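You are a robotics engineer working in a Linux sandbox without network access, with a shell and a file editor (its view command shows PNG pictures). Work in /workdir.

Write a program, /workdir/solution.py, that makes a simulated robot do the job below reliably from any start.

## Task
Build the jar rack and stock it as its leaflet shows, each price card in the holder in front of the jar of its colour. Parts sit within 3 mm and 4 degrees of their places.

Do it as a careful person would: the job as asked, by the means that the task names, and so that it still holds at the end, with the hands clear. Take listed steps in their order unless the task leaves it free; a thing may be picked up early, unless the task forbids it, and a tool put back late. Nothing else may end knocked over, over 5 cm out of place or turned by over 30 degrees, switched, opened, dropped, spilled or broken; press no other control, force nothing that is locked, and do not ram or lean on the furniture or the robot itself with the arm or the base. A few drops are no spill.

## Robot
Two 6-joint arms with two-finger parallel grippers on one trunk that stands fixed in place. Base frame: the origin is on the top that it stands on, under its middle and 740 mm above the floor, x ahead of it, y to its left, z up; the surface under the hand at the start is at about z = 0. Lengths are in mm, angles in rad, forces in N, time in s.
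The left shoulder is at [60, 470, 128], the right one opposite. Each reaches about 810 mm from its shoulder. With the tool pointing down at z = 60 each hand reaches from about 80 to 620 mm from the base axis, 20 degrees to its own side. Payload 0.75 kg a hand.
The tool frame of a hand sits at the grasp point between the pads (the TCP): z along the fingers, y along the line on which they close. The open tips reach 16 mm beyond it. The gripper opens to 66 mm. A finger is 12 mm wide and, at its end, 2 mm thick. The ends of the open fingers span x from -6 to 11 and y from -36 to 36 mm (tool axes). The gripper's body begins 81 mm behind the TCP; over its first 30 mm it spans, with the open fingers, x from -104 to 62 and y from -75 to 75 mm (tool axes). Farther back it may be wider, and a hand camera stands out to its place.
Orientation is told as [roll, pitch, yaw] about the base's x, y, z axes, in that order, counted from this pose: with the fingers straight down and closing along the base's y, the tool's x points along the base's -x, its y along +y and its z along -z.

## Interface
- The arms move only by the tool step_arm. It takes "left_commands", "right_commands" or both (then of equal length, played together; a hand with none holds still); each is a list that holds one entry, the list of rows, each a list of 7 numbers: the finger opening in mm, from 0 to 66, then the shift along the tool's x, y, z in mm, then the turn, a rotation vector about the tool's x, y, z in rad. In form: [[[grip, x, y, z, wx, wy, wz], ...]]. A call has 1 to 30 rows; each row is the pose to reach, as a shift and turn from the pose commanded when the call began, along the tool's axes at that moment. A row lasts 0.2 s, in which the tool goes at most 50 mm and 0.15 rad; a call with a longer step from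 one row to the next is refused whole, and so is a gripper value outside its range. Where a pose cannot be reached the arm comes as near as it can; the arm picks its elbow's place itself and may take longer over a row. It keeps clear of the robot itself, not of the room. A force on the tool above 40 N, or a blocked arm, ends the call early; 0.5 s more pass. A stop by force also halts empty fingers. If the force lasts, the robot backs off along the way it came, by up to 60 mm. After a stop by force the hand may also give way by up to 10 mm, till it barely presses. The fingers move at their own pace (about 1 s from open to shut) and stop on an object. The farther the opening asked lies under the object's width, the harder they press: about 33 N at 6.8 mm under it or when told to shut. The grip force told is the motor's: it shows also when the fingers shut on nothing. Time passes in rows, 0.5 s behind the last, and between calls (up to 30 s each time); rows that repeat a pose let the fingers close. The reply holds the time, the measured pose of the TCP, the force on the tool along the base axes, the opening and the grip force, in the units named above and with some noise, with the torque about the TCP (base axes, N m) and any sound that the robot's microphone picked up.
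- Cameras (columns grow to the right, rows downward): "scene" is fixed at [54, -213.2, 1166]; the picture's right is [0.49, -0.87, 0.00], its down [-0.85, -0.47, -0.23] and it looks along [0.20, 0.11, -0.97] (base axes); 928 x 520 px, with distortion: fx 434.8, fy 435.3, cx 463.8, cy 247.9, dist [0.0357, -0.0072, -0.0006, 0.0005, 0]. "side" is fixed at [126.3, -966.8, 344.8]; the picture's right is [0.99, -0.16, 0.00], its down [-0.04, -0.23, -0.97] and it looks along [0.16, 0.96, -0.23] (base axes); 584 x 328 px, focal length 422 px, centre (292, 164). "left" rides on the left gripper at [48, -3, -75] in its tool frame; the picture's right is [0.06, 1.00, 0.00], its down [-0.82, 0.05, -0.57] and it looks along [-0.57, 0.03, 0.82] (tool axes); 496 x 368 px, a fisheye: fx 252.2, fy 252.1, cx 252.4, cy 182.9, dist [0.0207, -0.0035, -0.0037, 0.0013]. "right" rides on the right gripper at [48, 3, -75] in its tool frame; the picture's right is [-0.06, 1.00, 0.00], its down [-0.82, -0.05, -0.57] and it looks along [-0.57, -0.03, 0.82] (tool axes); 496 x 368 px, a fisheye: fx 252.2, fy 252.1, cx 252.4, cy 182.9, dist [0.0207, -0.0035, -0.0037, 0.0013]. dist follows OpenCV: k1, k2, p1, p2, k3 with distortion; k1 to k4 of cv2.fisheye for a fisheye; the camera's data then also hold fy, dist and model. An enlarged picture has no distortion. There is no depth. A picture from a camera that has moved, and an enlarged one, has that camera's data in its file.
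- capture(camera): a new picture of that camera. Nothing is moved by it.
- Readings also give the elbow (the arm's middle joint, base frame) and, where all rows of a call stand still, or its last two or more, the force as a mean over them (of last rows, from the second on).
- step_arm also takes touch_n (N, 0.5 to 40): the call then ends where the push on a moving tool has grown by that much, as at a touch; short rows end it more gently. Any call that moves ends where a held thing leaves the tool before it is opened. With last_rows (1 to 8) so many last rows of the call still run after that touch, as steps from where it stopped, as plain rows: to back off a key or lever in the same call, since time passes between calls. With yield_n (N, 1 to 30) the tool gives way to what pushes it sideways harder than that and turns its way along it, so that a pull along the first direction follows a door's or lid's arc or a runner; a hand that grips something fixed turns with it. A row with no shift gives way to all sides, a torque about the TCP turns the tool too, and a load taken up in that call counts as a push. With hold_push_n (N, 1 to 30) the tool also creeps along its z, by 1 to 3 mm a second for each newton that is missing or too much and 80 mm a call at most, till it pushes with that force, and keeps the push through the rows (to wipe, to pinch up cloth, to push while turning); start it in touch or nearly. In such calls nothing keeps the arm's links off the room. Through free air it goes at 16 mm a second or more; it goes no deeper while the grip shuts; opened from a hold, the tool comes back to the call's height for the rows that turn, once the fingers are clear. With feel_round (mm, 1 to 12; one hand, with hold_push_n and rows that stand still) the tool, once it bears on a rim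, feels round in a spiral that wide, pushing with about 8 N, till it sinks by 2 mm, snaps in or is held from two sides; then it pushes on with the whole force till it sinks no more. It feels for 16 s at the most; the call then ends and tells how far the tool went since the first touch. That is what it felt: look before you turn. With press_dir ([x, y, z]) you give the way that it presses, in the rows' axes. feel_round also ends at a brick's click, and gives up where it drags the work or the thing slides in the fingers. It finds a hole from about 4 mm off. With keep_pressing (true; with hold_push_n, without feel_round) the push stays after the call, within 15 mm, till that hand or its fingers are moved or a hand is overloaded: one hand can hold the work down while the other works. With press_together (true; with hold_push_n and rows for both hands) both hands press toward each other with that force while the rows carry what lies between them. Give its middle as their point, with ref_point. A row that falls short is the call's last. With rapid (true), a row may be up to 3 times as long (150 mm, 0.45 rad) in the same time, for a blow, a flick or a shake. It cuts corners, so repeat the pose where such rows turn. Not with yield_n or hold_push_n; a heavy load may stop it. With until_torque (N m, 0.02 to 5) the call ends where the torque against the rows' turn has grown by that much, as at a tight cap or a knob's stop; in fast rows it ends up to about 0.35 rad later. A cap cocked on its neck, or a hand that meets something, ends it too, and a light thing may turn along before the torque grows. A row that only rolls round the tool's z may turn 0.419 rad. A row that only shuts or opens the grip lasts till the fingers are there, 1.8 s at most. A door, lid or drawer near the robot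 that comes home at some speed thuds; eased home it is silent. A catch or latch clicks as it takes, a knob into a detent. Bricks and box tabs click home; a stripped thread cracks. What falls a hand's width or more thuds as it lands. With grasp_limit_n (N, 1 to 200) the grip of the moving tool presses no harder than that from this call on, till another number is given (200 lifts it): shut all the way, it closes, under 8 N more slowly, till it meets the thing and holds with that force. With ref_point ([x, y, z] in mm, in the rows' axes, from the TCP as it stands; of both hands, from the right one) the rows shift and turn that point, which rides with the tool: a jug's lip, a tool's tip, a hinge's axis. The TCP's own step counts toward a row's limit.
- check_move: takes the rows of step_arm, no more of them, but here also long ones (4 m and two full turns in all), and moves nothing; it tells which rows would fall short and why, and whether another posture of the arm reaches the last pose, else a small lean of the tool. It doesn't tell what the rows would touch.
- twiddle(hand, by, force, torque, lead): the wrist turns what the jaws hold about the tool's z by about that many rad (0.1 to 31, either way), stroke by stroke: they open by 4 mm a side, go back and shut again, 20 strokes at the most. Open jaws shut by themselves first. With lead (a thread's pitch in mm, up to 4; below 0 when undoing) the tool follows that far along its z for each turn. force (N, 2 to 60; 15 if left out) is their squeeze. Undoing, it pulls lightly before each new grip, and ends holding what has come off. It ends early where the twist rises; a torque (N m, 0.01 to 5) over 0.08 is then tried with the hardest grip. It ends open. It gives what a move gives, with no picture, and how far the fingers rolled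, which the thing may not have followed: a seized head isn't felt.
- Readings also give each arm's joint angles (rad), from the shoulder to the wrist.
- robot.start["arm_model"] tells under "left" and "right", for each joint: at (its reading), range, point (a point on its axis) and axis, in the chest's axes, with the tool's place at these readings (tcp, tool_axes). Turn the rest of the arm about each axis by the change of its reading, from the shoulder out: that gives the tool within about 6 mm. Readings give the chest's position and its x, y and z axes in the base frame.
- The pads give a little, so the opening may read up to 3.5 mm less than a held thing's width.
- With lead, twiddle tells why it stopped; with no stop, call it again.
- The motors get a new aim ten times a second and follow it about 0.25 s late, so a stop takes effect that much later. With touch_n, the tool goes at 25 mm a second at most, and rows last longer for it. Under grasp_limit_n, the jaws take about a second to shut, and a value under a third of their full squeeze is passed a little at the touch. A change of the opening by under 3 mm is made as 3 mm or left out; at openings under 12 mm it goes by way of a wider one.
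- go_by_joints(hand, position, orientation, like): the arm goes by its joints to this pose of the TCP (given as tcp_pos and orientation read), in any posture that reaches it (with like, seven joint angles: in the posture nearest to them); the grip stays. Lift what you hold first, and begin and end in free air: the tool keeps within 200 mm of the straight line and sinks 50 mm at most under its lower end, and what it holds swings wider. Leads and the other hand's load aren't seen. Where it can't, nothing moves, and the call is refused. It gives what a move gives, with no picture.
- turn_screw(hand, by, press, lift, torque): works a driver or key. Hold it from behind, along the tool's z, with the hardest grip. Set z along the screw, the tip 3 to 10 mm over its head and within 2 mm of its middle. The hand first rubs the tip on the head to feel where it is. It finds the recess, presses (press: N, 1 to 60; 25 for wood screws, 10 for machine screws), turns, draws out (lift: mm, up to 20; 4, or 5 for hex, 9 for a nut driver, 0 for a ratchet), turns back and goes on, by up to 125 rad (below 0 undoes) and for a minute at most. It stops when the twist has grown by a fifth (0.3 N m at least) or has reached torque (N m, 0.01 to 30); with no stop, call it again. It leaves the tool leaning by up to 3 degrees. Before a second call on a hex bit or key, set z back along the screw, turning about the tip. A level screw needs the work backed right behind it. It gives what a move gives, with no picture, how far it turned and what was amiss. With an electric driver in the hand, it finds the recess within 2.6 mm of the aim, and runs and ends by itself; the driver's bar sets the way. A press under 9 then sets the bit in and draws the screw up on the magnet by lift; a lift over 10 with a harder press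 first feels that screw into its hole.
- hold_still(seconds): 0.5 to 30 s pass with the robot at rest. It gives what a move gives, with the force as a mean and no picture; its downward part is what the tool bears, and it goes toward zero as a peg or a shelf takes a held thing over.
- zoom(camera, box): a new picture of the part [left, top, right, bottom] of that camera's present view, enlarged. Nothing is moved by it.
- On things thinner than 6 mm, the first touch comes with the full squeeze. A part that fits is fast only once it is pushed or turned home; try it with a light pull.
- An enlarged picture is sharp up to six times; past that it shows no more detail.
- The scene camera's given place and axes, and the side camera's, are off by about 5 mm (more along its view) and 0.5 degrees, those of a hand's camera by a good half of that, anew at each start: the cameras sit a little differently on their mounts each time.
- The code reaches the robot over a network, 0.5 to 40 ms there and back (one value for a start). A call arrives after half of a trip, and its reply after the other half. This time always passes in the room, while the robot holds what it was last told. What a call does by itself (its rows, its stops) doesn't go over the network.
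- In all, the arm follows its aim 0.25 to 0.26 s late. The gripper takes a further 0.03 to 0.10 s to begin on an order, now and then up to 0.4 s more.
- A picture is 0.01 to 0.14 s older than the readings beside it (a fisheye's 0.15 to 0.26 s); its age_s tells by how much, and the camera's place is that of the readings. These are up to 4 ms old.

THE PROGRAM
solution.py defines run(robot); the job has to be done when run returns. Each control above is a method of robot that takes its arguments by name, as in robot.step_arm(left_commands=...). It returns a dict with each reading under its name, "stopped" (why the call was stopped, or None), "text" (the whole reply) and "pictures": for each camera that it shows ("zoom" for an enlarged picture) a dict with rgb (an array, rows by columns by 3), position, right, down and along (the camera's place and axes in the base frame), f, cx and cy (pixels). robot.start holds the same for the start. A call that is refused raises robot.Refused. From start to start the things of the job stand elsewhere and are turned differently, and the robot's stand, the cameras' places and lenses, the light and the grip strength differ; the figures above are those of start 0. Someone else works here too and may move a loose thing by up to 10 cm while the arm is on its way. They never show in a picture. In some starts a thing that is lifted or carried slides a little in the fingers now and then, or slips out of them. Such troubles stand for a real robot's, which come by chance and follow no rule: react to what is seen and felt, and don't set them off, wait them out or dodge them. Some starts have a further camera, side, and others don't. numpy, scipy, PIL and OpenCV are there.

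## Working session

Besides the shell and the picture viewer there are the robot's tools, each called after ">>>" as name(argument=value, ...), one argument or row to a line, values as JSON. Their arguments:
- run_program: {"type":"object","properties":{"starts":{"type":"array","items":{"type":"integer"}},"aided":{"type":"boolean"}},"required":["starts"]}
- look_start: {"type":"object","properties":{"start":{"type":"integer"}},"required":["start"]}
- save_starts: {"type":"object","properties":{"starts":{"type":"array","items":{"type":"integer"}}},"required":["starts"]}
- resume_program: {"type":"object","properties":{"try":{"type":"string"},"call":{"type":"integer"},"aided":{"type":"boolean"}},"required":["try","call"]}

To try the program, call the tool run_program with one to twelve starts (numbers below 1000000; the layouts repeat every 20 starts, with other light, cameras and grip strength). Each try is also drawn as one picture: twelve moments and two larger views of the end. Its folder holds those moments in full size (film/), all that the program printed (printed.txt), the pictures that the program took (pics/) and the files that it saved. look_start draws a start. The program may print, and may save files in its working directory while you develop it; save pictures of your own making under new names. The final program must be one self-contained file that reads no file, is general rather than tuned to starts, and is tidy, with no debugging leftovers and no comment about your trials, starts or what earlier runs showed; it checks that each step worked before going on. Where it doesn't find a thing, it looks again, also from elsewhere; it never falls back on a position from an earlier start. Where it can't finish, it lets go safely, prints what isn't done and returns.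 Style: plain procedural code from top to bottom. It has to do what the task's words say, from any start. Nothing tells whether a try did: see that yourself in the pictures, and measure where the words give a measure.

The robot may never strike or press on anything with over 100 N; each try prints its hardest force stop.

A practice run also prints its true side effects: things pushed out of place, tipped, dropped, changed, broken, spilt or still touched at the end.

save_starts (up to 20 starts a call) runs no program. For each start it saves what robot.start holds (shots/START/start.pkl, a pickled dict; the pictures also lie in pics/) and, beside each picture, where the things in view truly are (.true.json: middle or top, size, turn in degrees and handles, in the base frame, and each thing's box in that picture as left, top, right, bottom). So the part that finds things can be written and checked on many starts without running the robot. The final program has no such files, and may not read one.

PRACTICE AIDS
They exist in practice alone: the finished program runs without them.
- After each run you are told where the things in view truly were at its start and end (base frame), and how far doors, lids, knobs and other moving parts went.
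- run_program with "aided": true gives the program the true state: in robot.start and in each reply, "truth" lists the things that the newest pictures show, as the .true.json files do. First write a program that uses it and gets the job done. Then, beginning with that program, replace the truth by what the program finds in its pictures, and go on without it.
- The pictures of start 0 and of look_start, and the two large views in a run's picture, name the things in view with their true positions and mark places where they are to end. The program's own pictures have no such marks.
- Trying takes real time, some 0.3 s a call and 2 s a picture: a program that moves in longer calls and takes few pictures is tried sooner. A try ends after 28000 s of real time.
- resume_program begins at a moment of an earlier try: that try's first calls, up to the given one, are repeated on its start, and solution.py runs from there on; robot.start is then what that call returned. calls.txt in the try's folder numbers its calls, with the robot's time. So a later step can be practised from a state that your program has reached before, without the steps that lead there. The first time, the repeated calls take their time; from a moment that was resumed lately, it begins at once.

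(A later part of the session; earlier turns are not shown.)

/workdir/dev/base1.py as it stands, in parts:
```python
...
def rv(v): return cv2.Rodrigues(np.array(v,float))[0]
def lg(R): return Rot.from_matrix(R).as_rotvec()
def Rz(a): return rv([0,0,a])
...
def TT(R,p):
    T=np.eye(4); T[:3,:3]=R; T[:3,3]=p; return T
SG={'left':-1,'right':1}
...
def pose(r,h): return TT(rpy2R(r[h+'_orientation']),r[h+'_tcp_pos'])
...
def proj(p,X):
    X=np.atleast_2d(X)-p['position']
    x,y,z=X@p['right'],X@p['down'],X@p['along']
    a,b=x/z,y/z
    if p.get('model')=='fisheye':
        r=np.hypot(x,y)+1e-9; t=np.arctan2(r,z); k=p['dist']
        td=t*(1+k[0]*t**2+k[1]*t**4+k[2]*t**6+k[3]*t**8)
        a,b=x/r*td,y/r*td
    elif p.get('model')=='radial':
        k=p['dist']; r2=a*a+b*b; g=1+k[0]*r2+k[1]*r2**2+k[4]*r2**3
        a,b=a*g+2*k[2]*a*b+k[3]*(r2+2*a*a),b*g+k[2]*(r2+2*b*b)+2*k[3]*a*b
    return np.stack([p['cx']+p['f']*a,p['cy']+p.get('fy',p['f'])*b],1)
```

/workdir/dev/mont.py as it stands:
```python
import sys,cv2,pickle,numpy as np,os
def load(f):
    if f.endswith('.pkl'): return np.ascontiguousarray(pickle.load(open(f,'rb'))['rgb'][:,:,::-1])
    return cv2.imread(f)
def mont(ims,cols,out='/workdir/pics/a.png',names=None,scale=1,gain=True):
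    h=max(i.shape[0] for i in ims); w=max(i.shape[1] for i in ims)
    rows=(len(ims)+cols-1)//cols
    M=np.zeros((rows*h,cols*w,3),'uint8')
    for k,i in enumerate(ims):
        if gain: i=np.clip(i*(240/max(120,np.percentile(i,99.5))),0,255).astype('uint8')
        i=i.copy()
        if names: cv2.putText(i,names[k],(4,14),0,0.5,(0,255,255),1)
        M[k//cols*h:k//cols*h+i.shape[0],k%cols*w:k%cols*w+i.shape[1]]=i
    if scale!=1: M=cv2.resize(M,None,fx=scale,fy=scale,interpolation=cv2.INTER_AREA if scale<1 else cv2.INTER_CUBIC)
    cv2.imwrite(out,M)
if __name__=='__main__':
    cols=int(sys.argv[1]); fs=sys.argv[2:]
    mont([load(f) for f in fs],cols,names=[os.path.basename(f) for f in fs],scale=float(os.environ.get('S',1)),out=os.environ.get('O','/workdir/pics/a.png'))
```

View /workdir/pics/a.png

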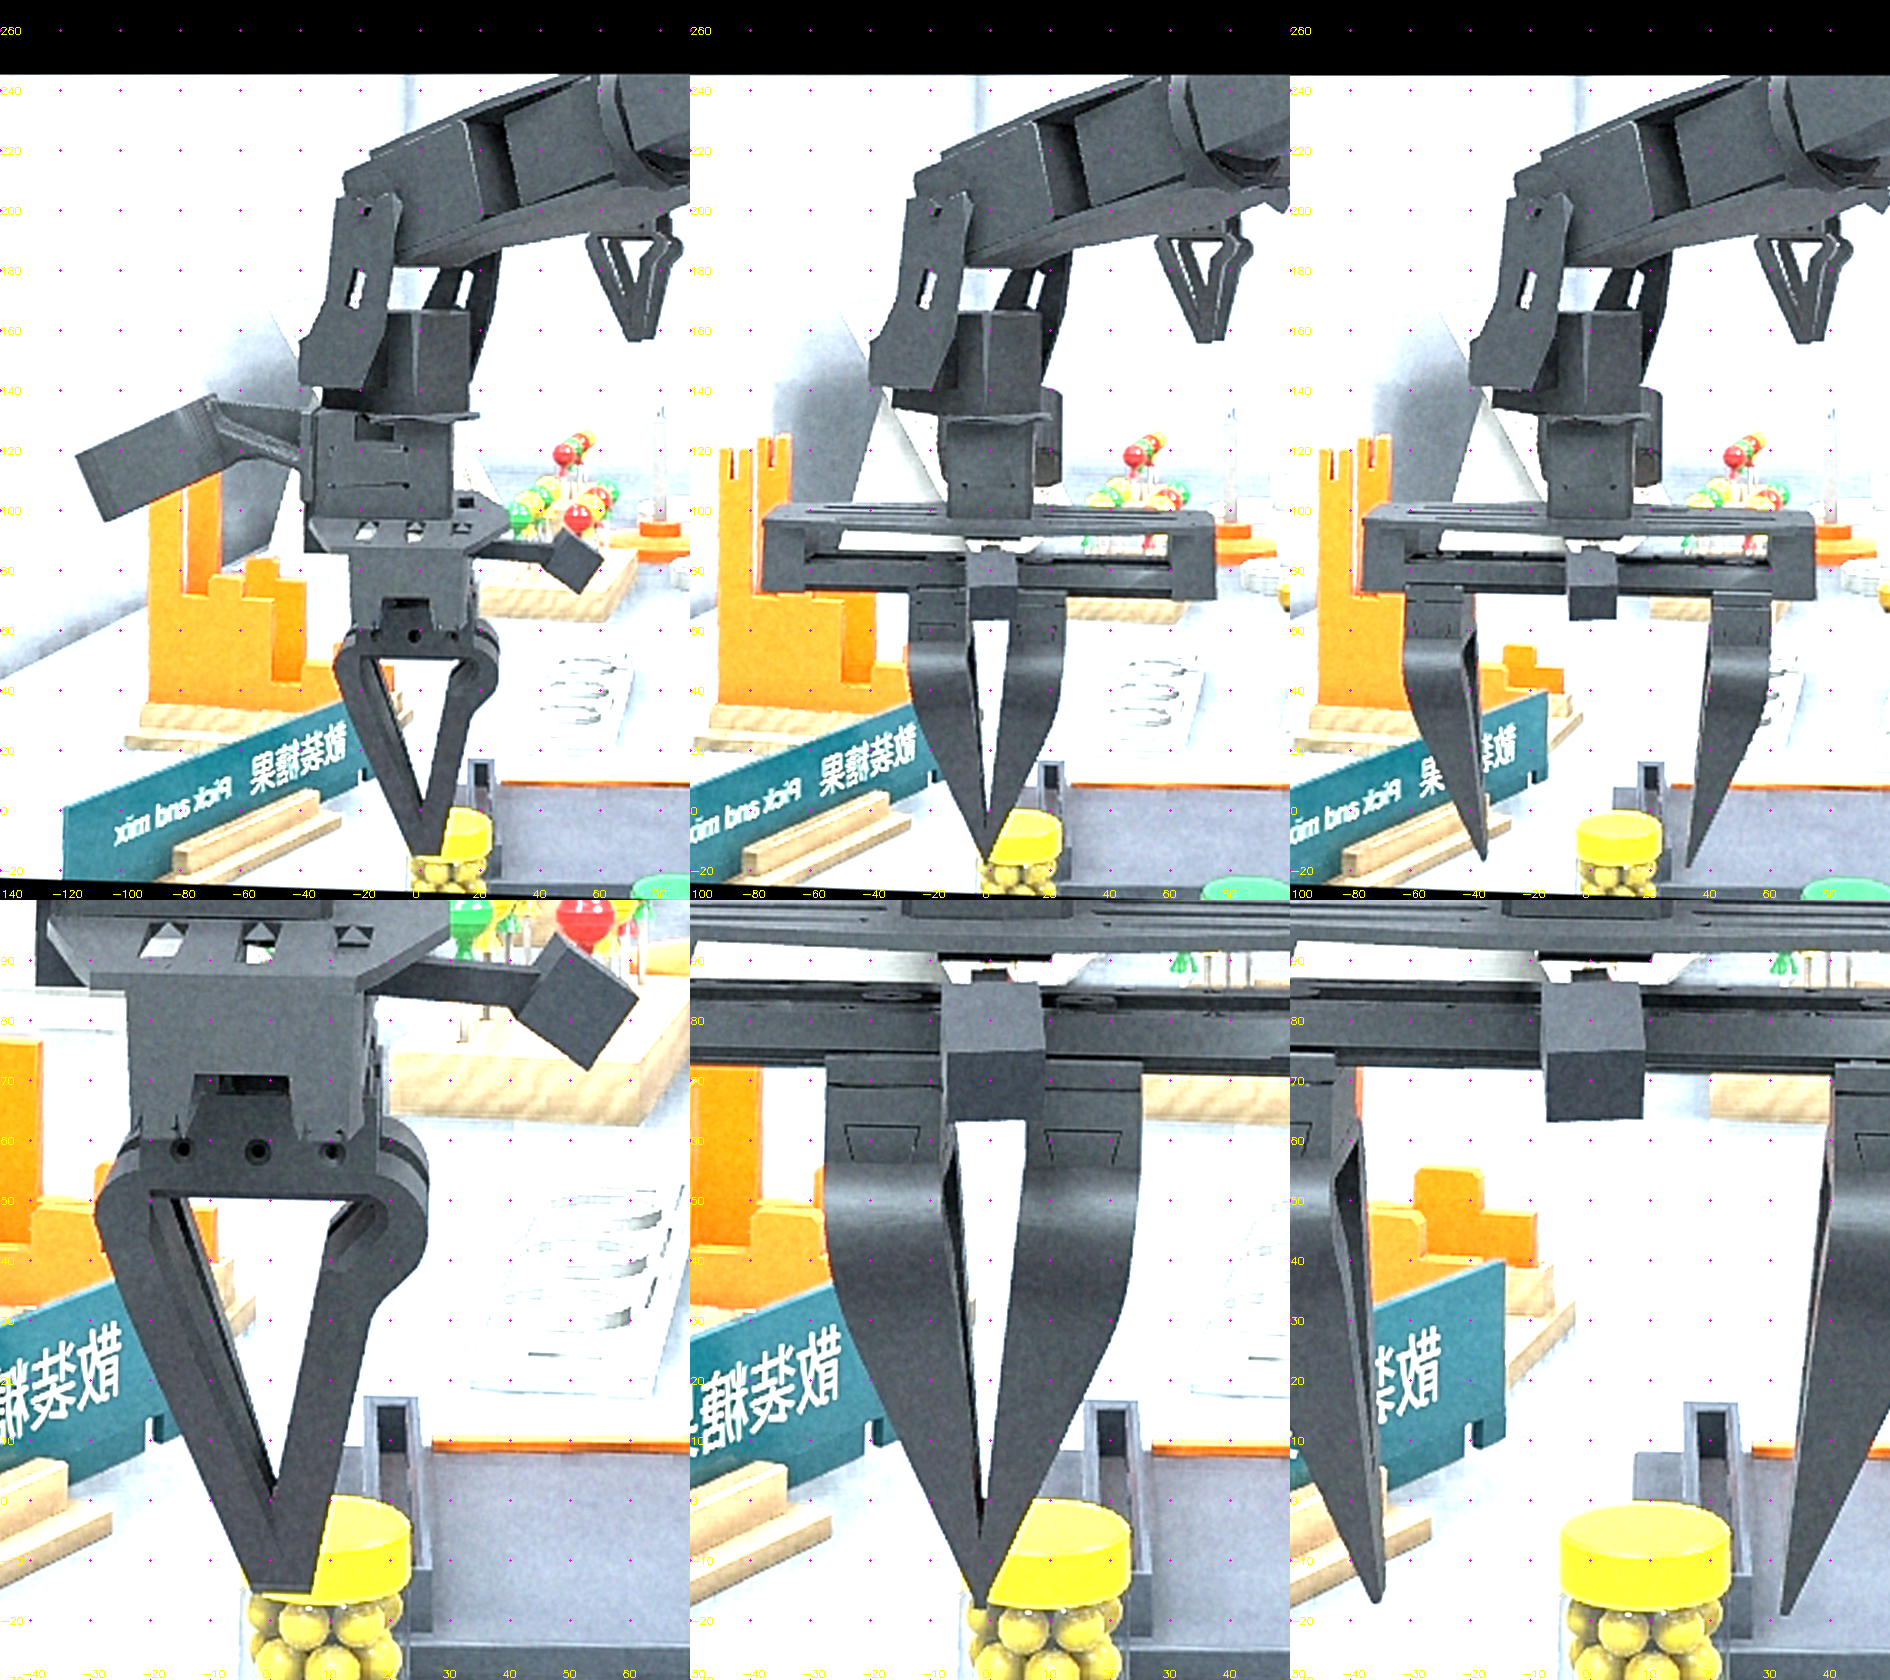

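View /workdir/pics/b.png

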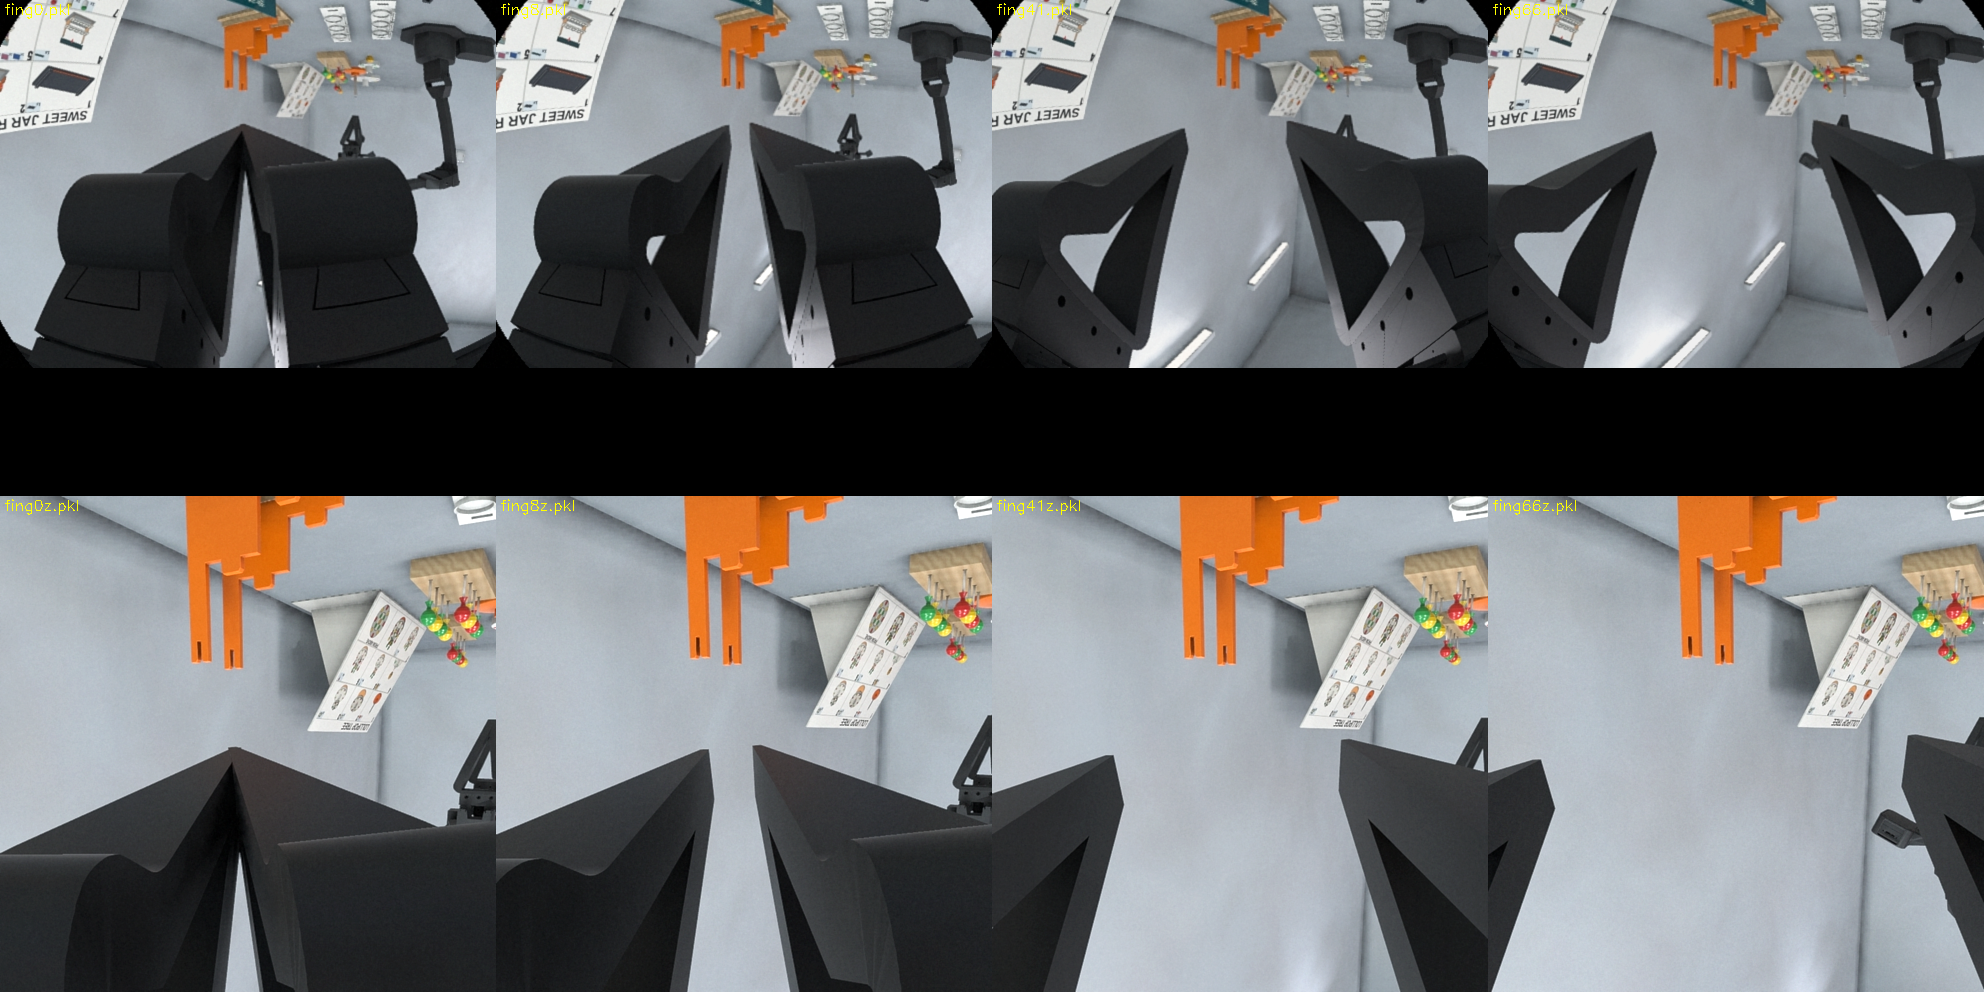

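```bash
cd /workdir; cat > dev/vis0.py <<'EOF'
import numpy as np, cv2
from base1 import *
COLOURS={'orange':(225,105,25),'teal':(30,95,100),'wood':(190,160,115),'red':(205,45,50),'yellow':(240,205,40),'green':(45,165,80),'blue':(45,105,215),'purple':(115,60,180),'pink':(240,140,195)}
GREYS={'white':3,'none':2,'dark':1,'black':0}
MATS=list(COLOURS)+list(GREYS); NC=len(COLOURS)
def loft(A,B,mat):
    A,B=np.array(A,float),np.array(B,float); n=len(A); c=(A.mean(0)+B.mean(0))/2
    A1,B1=np.roll(A,-1,0),np.roll(B,-1,0)
    N=np.vstack([np.cross(A1-B,B1-A),np.cross(A[1]-A[0],A[2]-A[0]),np.cross(B[1]-B[0],B[2]-B[0])])
    Q=np.vstack([(A+A1+B+B1)/4,A[0],B[0]])
    N*=(np.sign(((Q-c)*N).sum(1))/np.linalg.norm(N,axis=1))[:,None]
    side=N[:n]
    return dict(N=N,D=(N*Q).sum(1),mat=MATS.index(mat),V=np.vstack([A,B]),a=np.vstack([A,B,A]),b=np.vstack([A1,B1,B]),
        n1=np.vstack([side]*3),n2=np.vstack([np.tile(N[n],(n,1)),np.tile(N[n+1],(n,1)),np.roll(side,1,0)]))
def prism(poly,axis,lo,hi,mat): return loft(np.insert(np.array(poly,float),axis,lo,1),np.insert(np.array(poly,float),axis,hi,1),mat)
def rect_(x0,x1,y0,y1): return [(x0,y0),(x1,y0),(x1,y1),(x0,y1)]
def box(x0,x1,y0,y1,z0,z1,mat): return prism(rect_(x0,x1,y0,y1),2,z0,z1,mat)
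def disc(x,y,r,z0,z1,mat,n=24):
    a=np.arange(n)*2*np.pi/n
    return prism(np.c_[x+r*np.cos(a),y+r*np.sin(a)],2,z0,z1,mat)
def socket(x,y,hx,hy,wall,ch,cz,z0,z1,mat):
    out=[]
    for s in(-1,1):
        for axis,c,h,c2,h2 in((1,x,hx,y,hy),(0,y,hy,x,hx)):
            poly=[(c+s*h,z0),(c+s*(h+wall),z0),(c+s*(h+wall),z1),(c+s*(h+ch),z1),(c+s*h,z1-cz)]
            out.append(prism(poly,axis,c2-h2-wall,c2+h2+wall,mat))
    return out
def tab(y0,y1,z0,z1,c): return [(y0,z0),(y1,z0),(y1,z1-c),(y1-c,z1),(y0+c,z1),(y0,z1-c)]
def model(pieces,counts=None):
    cat=lambda k:np.concatenate([p[k] for p in pieces])
    a,b=cat('a'),cat('b'); ln=np.linalg.norm(b-a,axis=1)
    if counts is None: counts=np.maximum(1,(ln/1.5).astype(int))
    e=np.repeat(np.arange(len(a)),counts); t=np.concatenate([(np.arange(c)+.5)/c for c in counts])
    V=cat('V'); mats=np.array([p['mat'] for p in pieces]); np_=np.array([len(p['D']) for p in pieces])
    return dict(N=cat('N'),D=cat('D'),first=np.cumsum(np_)-np_,pmat=np.repeat(mats,np_),piece=np.repeat(np.arange(len(pieces)),np_),lo=V.min(0),hi=V.max(0),counts=counts,
        X=a[e]+(b-a)[e]*t[:,None],t=((b-a)/ln[:,None])[e],n1=cat('n1')[e],n2=cat('n2')[e],end=(np.minimum(t,1-t)*ln[e]),
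        mat=np.concatenate([[p['mat']]*len(p['a']) for p in pieces])[e],rank=(np.arange(len(e))*0.618034)%1)
P0=dict(bl=145,bw=85,bh=10,sx=122,shx=4.4,shy=75.4,sw=4,sc=1.6,scz=2.5,sh=30,stx=112,sty0=-83,sty1=-76,stz=13,
  pt=4,pl=75,z1=32,z2=87,yr=-12,yp=52,t1=-44,t2=20,tw=12,th=15,tc=3,ps=63.5,psw=2.5,psz=165,ph=187,pc=2.5,
  hl=140,hw=29,hh=6,hx=122,hy=0,hhx=4.7,hhy=12.6,rp=72,ry=4.5,rr=24,rh=12,cy=-25,chx=25.5,chy=1.3,cw=3,cc=1.2,ccz=2,ch=18,
  gl=140,gt=2,gh=55,gx=122,gw=4.7,gd=9.5,jr=20.5,jz=48,jh=60,kl=25,kt=0.8,kh=34,
  ax=55,ay=85,ah=10,aw=4,az=30,bx=70,by=22,bz=8,bsx=60,bsy=8,bsz=22, cx=104,cyy=31,cz=8,csz=18)
def shapes(P):
    g=type('g',(),P); S={}
    S['base']=[box(-g.bl,g.bl,-g.bw,g.bw,0,g.bh,'dark'),box(-g.stx,g.stx,g.sty0,g.sty1,g.bh,g.stz,'orange')]+sum([socket(s*g.sx,0,g.shx,g.shy,g.sw,g.sc,g.scz,g.bh,g.sh,'dark') for s in(-1,1)],[])
    polys=[rect_(-g.pl,g.pl,0,g.z1),rect_(g.yr,g.pl,g.z1,g.z2),rect_(g.yp,g.pl,g.z2,g.psz),tab(g.t1-g.tw,g.t1+g.tw,g.z1,g.z1+g.th,g.tc),tab(g.t2-g.tw,g.t2+g.tw,g.z2,g.z2+g.th,g.tc),
        tab(g.yp,g.ps-g.psw,g.psz,g.ph,g.pc),tab(g.ps+g.psw,g.pl,g.psz,g.ph,g.pc)]
    S['panel']=[prism(p,0,-g.pt,g.pt,'orange') for p in polys]
    S['shelf']=[box(-g.hx+g.hhx,g.hx-g.hhx,-g.hw,g.hw,0,g.hh,'white')]
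    for s in(-1,1): S['shelf']+=[box(s*(g.hx+g.hhx),s*g.hl,-g.hw,g.hw,0,g.hh,'white'),box(s*g.hx-g.hhx,s*g.hx+g.hhx,-g.hw,g.hy-g.hhy,0,g.hh,'white'),box(s*g.hx-g.hhx,s*g.hx+g.hhx,g.hy+g.hhy,g.hw,0,g.hh,'white')]
    for s in(-1,0,1): S['shelf']+=[disc(s*g.rp,g.ry,g.rr,g.hh,g.rh,'white')]+socket(s*g.rp,g.cy,g.chx,g.chy,g.cw,g.cc,g.ccz,g.hh,g.ch,'white')
    S['sign']=[box(-g.gl,g.gl,-g.gt,g.gt,g.gd,g.gh,'teal'),box(-g.gx+g.gw,g.gx-g.gw,-g.gt,g.gt,0,g.gd,'teal')]+[box(s*(g.gx+g.gw),s*g.gl,-g.gt,g.gt,0,g.gd,'teal') for s in(-1,1)]
    for c in list(COLOURS)[3:]:
        S['jar '+c]=[disc(0,0,g.jr,g.jz,g.jh,c),disc(0,0,20,0,g.jz,'black',8)]
        S['card '+c]=[box(-g.kl,g.kl,-g.kt,g.kt,0,g.kh,c)]
    S['pstand']=[box(-g.ax,g.ax,-g.ay,g.ay,0,g.ah,'wood')]+sum([socket(s*35,0,4.5,75.5,g.aw,1.5,2.5,g.ah,g.az,'wood') for s in(-1,1)],[])
    S['sstand']=[box(-g.bx,g.bx,-g.by,g.by,0,g.bz,'wood'),box(-g.bsx,g.bsx,-g.bsy,g.bsy,g.bz,g.bsz,'wood')]
    S['cstand']=[box(-g.cx,g.cx,-g.cyy,g.cyy,0,g.cz,'wood')]+[box(x-29,x+29,y-4.5,y+4.5,g.cz,g.csz,'wood') for x in(-68,0,68) for y in(-21,21)]
    return S
def finger(s):
    ring=lambda x0,x1,y0,y1,z:[(x,s*y,z) for x,y in rect_(x0,x1,y0,y1)]
    L=[ring(-4.5,8,-.5,2,16.5),ring(-23,19,3,25,-32),ring(-29,28,4,27,-45),ring(-27,26,5,27,-76)]
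    return model([loft(a,b,'black') for a,b in zip(L,L[1:])])
FING={s:finger(s) for s in(-1,1)}
def cast(M,T,o,d):
    """first hit of rays o + t d with the model: t, plane index"""
    o=(o-T[:3,3])@T[:3,:3]; d=d@T[:3,:3]
    best=np.full(len(d),np.inf); face=np.zeros(len(d),int)
    inv=1/(d+1e-12); a,b=(M['lo']-o)*inv,(M['hi']-o)*inv
    far=np.maximum(a,b).min(1)
    k=np.flatnonzero((np.minimum(a,b).max(1)<=far)&(far>0))
    if len(k):
        den=(d[k]@M['N'].T+1e-12).astype('f'); t=(M['D']-M['N']@o).astype('f')/den
        tin=np.where(den<0,t,-np.inf)
        enter=np.maximum.reduceat(tin,M['first'],1); leave=np.minimum.reduceat(np.where(den>0,t,np.inf),M['first'],1)
        enter[(enter>leave)|(enter<0)]=np.inf
        j=enter.argmin(1); best[k]=enter[np.arange(len(k)),j]
        face[k]=np.where(M['piece']==j[:,None],tin,-np.inf).argmax(1)
    return best,face
def project(v,X):
    C=v['T']; x=(X-C[:3,3])@C[:3,:3]; z=np.maximum(x[...,2],1e-3); ab=x[...,:2]/z[...,None]
    k=v.get('dist')
    if v.get('model')=='fisheye':
        r=np.linalg.norm(x[...,:2],axis=-1)+1e-9; t=np.arctan2(r,x[...,2])
        ab=x[...,:2]*(t*(1+k[0]*t**2+k[1]*t**4+k[2]*t**6+k[3]*t**8)/r)[...,None]
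    elif k is not None:
        a,b=ab[...,0],ab[...,1]; r2=np.minimum(a*a+b*b,3); g=1+k[0]*r2+k[1]*r2**2+k[4]*r2**3
        ab=np.stack([a*g+2*k[2]*a*b+k[3]*(r2+2*a*a),b*g+k[2]*(r2+2*b*b)+2*k[3]*a*b],-1)
    return ab*[v['f'],v.get('fy',v['f'])]+[v['cx']-.5,v['cy']-.5]
def camT(p):
    U,_,Vt=np.linalg.svd(np.c_[p['right'],p['down'],p['along']])
    return TT(U@Vt,p['position'])
def chroma(rgb):
    r,g,b=rgb[...,0],rgb[...,1],rgb[...,2]
    return ((r-(g+b)/2)+0.866j*(g-b))/(r+g+b+15)
CH=np.array([chroma(np.array(c,float)) for c in COLOURS.values()])
def member(ch,m):
    q=ch/CH[m]; a=np.abs(q)
    w=np.clip((a-0.4)/0.3,0,1)*np.clip((0.5-np.abs(np.angle(q)))/0.25,0,1)
    return np.where(m==2,w*np.clip((2.2-a)/0.4,0,1),w)
def contour(v,bodies,use,spacing=5):
    """bodies: list of (model,T); use: indices. Returns visible edge samples."""
    o=v['T'][:3,3]; H,W=v['rgb'].shape[:2]; out=[]
    for b in use:
        M,T=bodies[b]; R=T[:3,:3]; ol=(o-T[:3,3])@R
        w=M['X']-ol; dist=np.linalg.norm(w,axis=1); w/=dist[:,None]
        f1,f2=(w*M['n1']).sum(1)<0,(w*M['n2']).sum(1)<0
        px=1.5*v['f']/dist*np.linalg.norm(np.cross(w,M['t']),axis=1)
        dz=np.abs((M['n1']-M['n2'])@R[2])
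        k=np.flatnonzero(((f1!=f2)|(f1&f2&(dz>0.5)))&(M['rank']<px/spacing)&(M['end']*px>1.5*1.5))
        X=M['X'][k]@R.T+T[:3,3]; u=project(v,X)
        ok=(u>4).all(1)&(u<[W-5,H-5]).all(1)&((X-o)@v['T'][:3,2]>15)
        k=k[ok]; out.append((np.full(len(k),b),k,X[ok],M['t'][k]@R.T,M['mat'][k],u[ok]))
    body,idx,X,t,mat,u=[np.concatenate(a) for a in zip(*out)]
    n=len(X)
    if n==0: return None
    d=X-o; dist=np.linalg.norm(d,axis=1); side=np.cross(d,t); side*=(dist/v['f']*1.3/np.linalg.norm(side,axis=1))[:,None]
    rays=np.vstack([d-side,d+side]); depth=np.full(2*n,np.inf); hm=np.full(2*n,MATS.index('none')); nz=np.ones(2*n); hb=np.full(2*n,-1)
    for b,(M,T) in enumerate(bodies):
        tt,face=cast(M,T,o,rays); k=tt<depth
        depth[k]=tt[k]; hm[k]=M['pmat'][face[k]]; nz[k]=M['N'][face[k]]@T[2,:3]; hb[k]=b
    gap=((depth-1)*np.tile(dist,2)).reshape(2,n); hm=hm.reshape(2,n); nz=nz.reshape(2,n); hb=hb.reshape(2,n)
    tol=np.maximum(2.0,dist/v['f']*5)
    own=(hb==body)&(np.abs(gap)<tol*3)&(hm==mat)
    ok=own.any(0)&(gap.min(0)>-tol)&((hm[0]!=hm[1])|(np.abs(nz[0]-nz[1])>0.5))&~((hm==MATS.index('black'))&(hb==body)).any(0)&(mat!=MATS.index('black'))
    if not ok.any(): return None
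    X,t,side,u=X[ok],t[ok],side[ok],u[ok]
    A=np.stack([project(v,X+e*0.05)-u for e in np.eye(3)],-1)/0.05
    ti=np.einsum('nij,nj->ni',A,t); ti/=np.linalg.norm(ti,axis=1)[:,None]; nrm=ti[:,::-1]*[1,-1]
    a=np.einsum('ni,nij->nj',nrm,A); s=np.sign((a*side).sum(1))[:,None]
    return dict(body=body[ok],idx=idx[ok],X=X,u=u,n=nrm*s,a=a*s,m=hm[:,ok],nz=nz[:,ok],mat=mat[ok])
def response(v,E,reach):
    """edge strength along each sample's normal, from -reach to reach pixels"""
    if 'img' not in v: v['img']=cv2.GaussianBlur(v['rgb'].astype('f'),(0,0),0.7)
    s=np.arange(-reach-3,reach+4); t=E['n'][:,::-1]*[1,-1]
    pts=E['u'][:,None]+s[None,:,None]*E['n'][:,None]
    Pf=sum(cv2.remap(v['img'],(pts+k*t[:,None]).astype('f'),None,cv2.INTER_LINEAR,borderMode=cv2.BORDER_REPLICATE) for k in(-1.2,0,1.2))/3
    lum=Pf.mean(2); ch=chroma(Pf); m=E['m']
    g=Pf[:,4:-2]-Pf[:,2:-4]
    level=np.array([2]*NC+list(GREYS.values()))
    pol=np.where(m[0]==m[1],np.sign(E['nz'][1]-E['nz'][0]),np.sign(level[m[1]]-level[m[0]]))[:,None]
    mem=[np.where(k[:,None]<NC,member(ch,np.minimum(k,NC-1)[:,None]),0) for k in m]
    lo,hi=slice(0,-6),slice(6,None)
    tint=np.maximum(mem[0][:,lo]-mem[0][:,hi],mem[1][:,hi]-mem[1][:,lo]).clip(0,1)
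    grey=np.clip((0.2-np.abs(ch))/0.06,0,1); grey=np.minimum(grey[:,lo],grey[:,hi])
    both=np.minimum(mem[0][:,lo],mem[0][:,hi])
    size=np.linalg.norm(g,axis=2)/1.73; signed=np.maximum(0,g.mean(2)*pol)
    plain=(m>=NC).all(0)[:,None]; same=(m[0]==m[1])[:,None]
    S=np.where(plain,signed*grey,np.where(same,signed*both,size*np.minimum(1,tint*1.5)))
    return S/(lum.mean(1)[:,None]+25), np.where(plain|same,signed,size)
def peaks(S,raw,floor=0.025):
    c=raw[:,1:-1]; l,r=raw[:,:-2],raw[:,2:]
    ok=(c>=l)&(c>r)&(S[:,1:-1]>floor)
    pos=np.arange(c.shape[1])-(c.shape[1]-1)/2+0.5*(l-r)/np.minimum(l-2*c+r,-1e-6)
    return np.where(ok,pos,0),np.where(ok,S[:,1:-1]/(S[:,1:-1]+0.08),0)
def draw(v,E,off=None,w=None,z=2):
    im=v['rgb'][:,:,::-1]; im=np.clip(im*(240/max(120,np.percentile(im,99.5))),0,255).astype('uint8')
    im=cv2.resize(im,None,fx=z,fy=z,interpolation=cv2.INTER_CUBIC)
    if E is None: return im
    for i,u in enumerate(E['u']):
        p=tuple(np.round((u+.5)*z-.5).astype(int).tolist())
        cv2.circle(im,p,1,(0,255,0) if w is None or w[i]>0.3 else (0,0,255),-1 if z>1 else 0)
    return im
EOF
cat > dev/ba.py <<'EOF'
import sys,glob,json; sys.path.insert(0,'/workdir/dev')
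from vis0 import *
from mont import mont
def L(f):
    v=pickle.load(open('/workdir/runs/'+f+'.pkl','rb')); v['T']=camT(v); v['T0']=v['T'].copy(); v['name']=f; return v
def truth(start):
    T={}
    for f in sorted(glob.glob(f'/workdir/shots/{start}/pics/*.true.json')):
        for t in json.load(open(f))['things']: T[(t['name'],tuple(t['centre']))]=t
    out=[]
    for t in T.values():
        n=t['name']; w=n.split()
        k='base' if 'base' in n else 'panel' if 'panel' in n else 'shelf' if 'shelf' in n else 'sign' if 'sign' in n else ('jar ' if 'jar' in n else 'card ')+w[0]
        out.append([k,TT(Rz(np.radians(t['yaw'])),[*t['centre'][:2],t['foot_top_z'][0]])])
    get=lambda k:[T for n,T in out if n==k]
    a,b=get('panel'); out.append(['pstand',TT(a[:3,:3],(a[:3,3]+b[:3,3])/2*[1,1,0])])
    a=get('sign')[0]; out.append(['sstand',TT(a[:3,:3],a[:3,3]*[1,1,0])])
    a,b=get('card pink')[0],get('card purple')[0]; out.append(['cstand',TT(a[:3,:3],(a[:3,3]+b[:3,3])/2*[1,1,0])])
    return out
def fingers(v):
    h=v['cam']
    if h not in SG: return []
    T=v['T']@np.linalg.inv(v['T0'])@pose(v['read'],h); g=v['read'][h+'_finger_gap']
    return [(FING[s],T@TT(np.eye(3),[0,s*g/2,0])) for s in(-1,1)]
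def bump(T,d): return TT(rv(d[:3])@T[:3,:3],T[:3,3]+d[3:])
def jac(E,c): return np.c_[np.cross(E['X']-c,E['a']),E['a']]
def assoc(pos,q,pred,sig):
    p=q*np.exp(-0.5*((pos-pred[:,None])/sig)**2)
    tot=p.sum(1); mean=(p*pos).sum(1)/(tot+1e-9); var=(p*(pos-mean[:,None])**2).sum(1)/(tot+1e-9)
    return mean,tot/(tot+0.05)/(1+var/(0.25*sig**2+0.2))
def localize(v,bodies,use,sr,st,rng=np.random.default_rng(0),rounds=5):
    sd=np.array([sr]*3+[st]*3); Tp=v['T'].copy(); x=np.zeros(6)
    for it in range(rounds):
        E=contour(v,bodies+fingers(v),use,7 if it<3 else 5)
        if E is None: return None,None,None
        J=-jac(E,v['T'][:3,3]); spread=np.linalg.norm(J*sd,axis=1)*0.4**it
        reach=int(np.clip(2.5*np.median(spread),5,70))
        S,raw=response(v,E,reach); pos,q=peaks(S,raw); d=np.zeros(6)
        if reach>8:
            sg=max(1.5,reach/14); B=cv2.GaussianBlur(q.astype('f'),(int(sg*3)*2+1,1),sg)*sg*2.5; B=np.minimum(B,0.8); cov=np.diag((sd*0.4**it)**2)
            for k in range(4):
                D=rng.multivariate_normal(d,cov,1500); ii=np.clip(np.rint(D@J.T).astype(int)+reach-1,0,2*reach-2)
                sc=B[np.arange(len(J)),ii].mean(1)-0.003*(((D+x)/sd)**2).sum(1); top=D[np.argsort(-sc)[:25]]
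                d=top[:5].mean(0); cov=np.cov(top.T)*1.2
        for sig in np.geomspace(max(1.5,reach/10),1.0,8):
            m,w=assoc(pos,q,J@d,sig); W=w/4
            d=np.linalg.solve(J.T@(J*W[:,None])+np.diag(1/sd**2),J.T@(W*m)-x/sd**2)
        x+=d; v['T']=bump(Tp,x)
    return E,m-J@d,w
if __name__=='__main__':
    Ms={k:model(p) for k,p in shapes(P0).items()}
    tr=truth(7); bodies=[(Ms[k],T) for k,T in tr]; ims=[]
    for n in['scene_0','scene_2','left_00','left_01','right_00','right_01z']:
        v=L('005_start7/'+n); t=time.time()
        E,r,w=localize(v,bodies,range(len(bodies)),0.01 if 'scene' in n else 0.04,6)
        print(n,time.time()-t,len(w),w.mean(),np.degrees(lg(v['T'][:3,:3]@v['T0'][:3,:3].T)).round(2),(v['T']-v['T0'])[:3,3].round(1))
        ims.append(draw(v,E,r,w,1 if 'scene' in n else 2))
    cv2.imwrite('/workdir/pics/a.png',np.vstack([np.pad(np.hstack(ims[:2]),((0,0),(0,128),(0,0))),np.hstack(ims[2:4]),np.hstack([ims[4],ims[5][:736]])]))
EOF
python3 dev/ba.py
```

```text
scene_0 0.1380929946899414 810 0.6561189830354441 [ 0.29 -0.1  -1.1 ] [-11.9   4.3   1.6]
scene_2 0.22319769859313965 1077 0.5513058400019488 [ 0.12  0.62 -0.78] [4.5 8.1 1.4]
left_00 0.07996058464050293 374 0.8328076183560459 [-3.69  3.96  4.11] [-4.8  4.1 -0.1]
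left_01 0.09592485427856445 492 0.7111976523511827 [-3.11  2.19  4.08] [-9.2  0.7 -1.9]
right_00 0.1049044132232666 530 0.7012654386476118 [ 3.81 -2.59 -2.27] [-14.6   3.5  -0.6]
right_01z 0.10150504112243652 608 0.6263519214887696 [ 4.06 -0.91 -1.75] [-5.   0.7  4.5]
```

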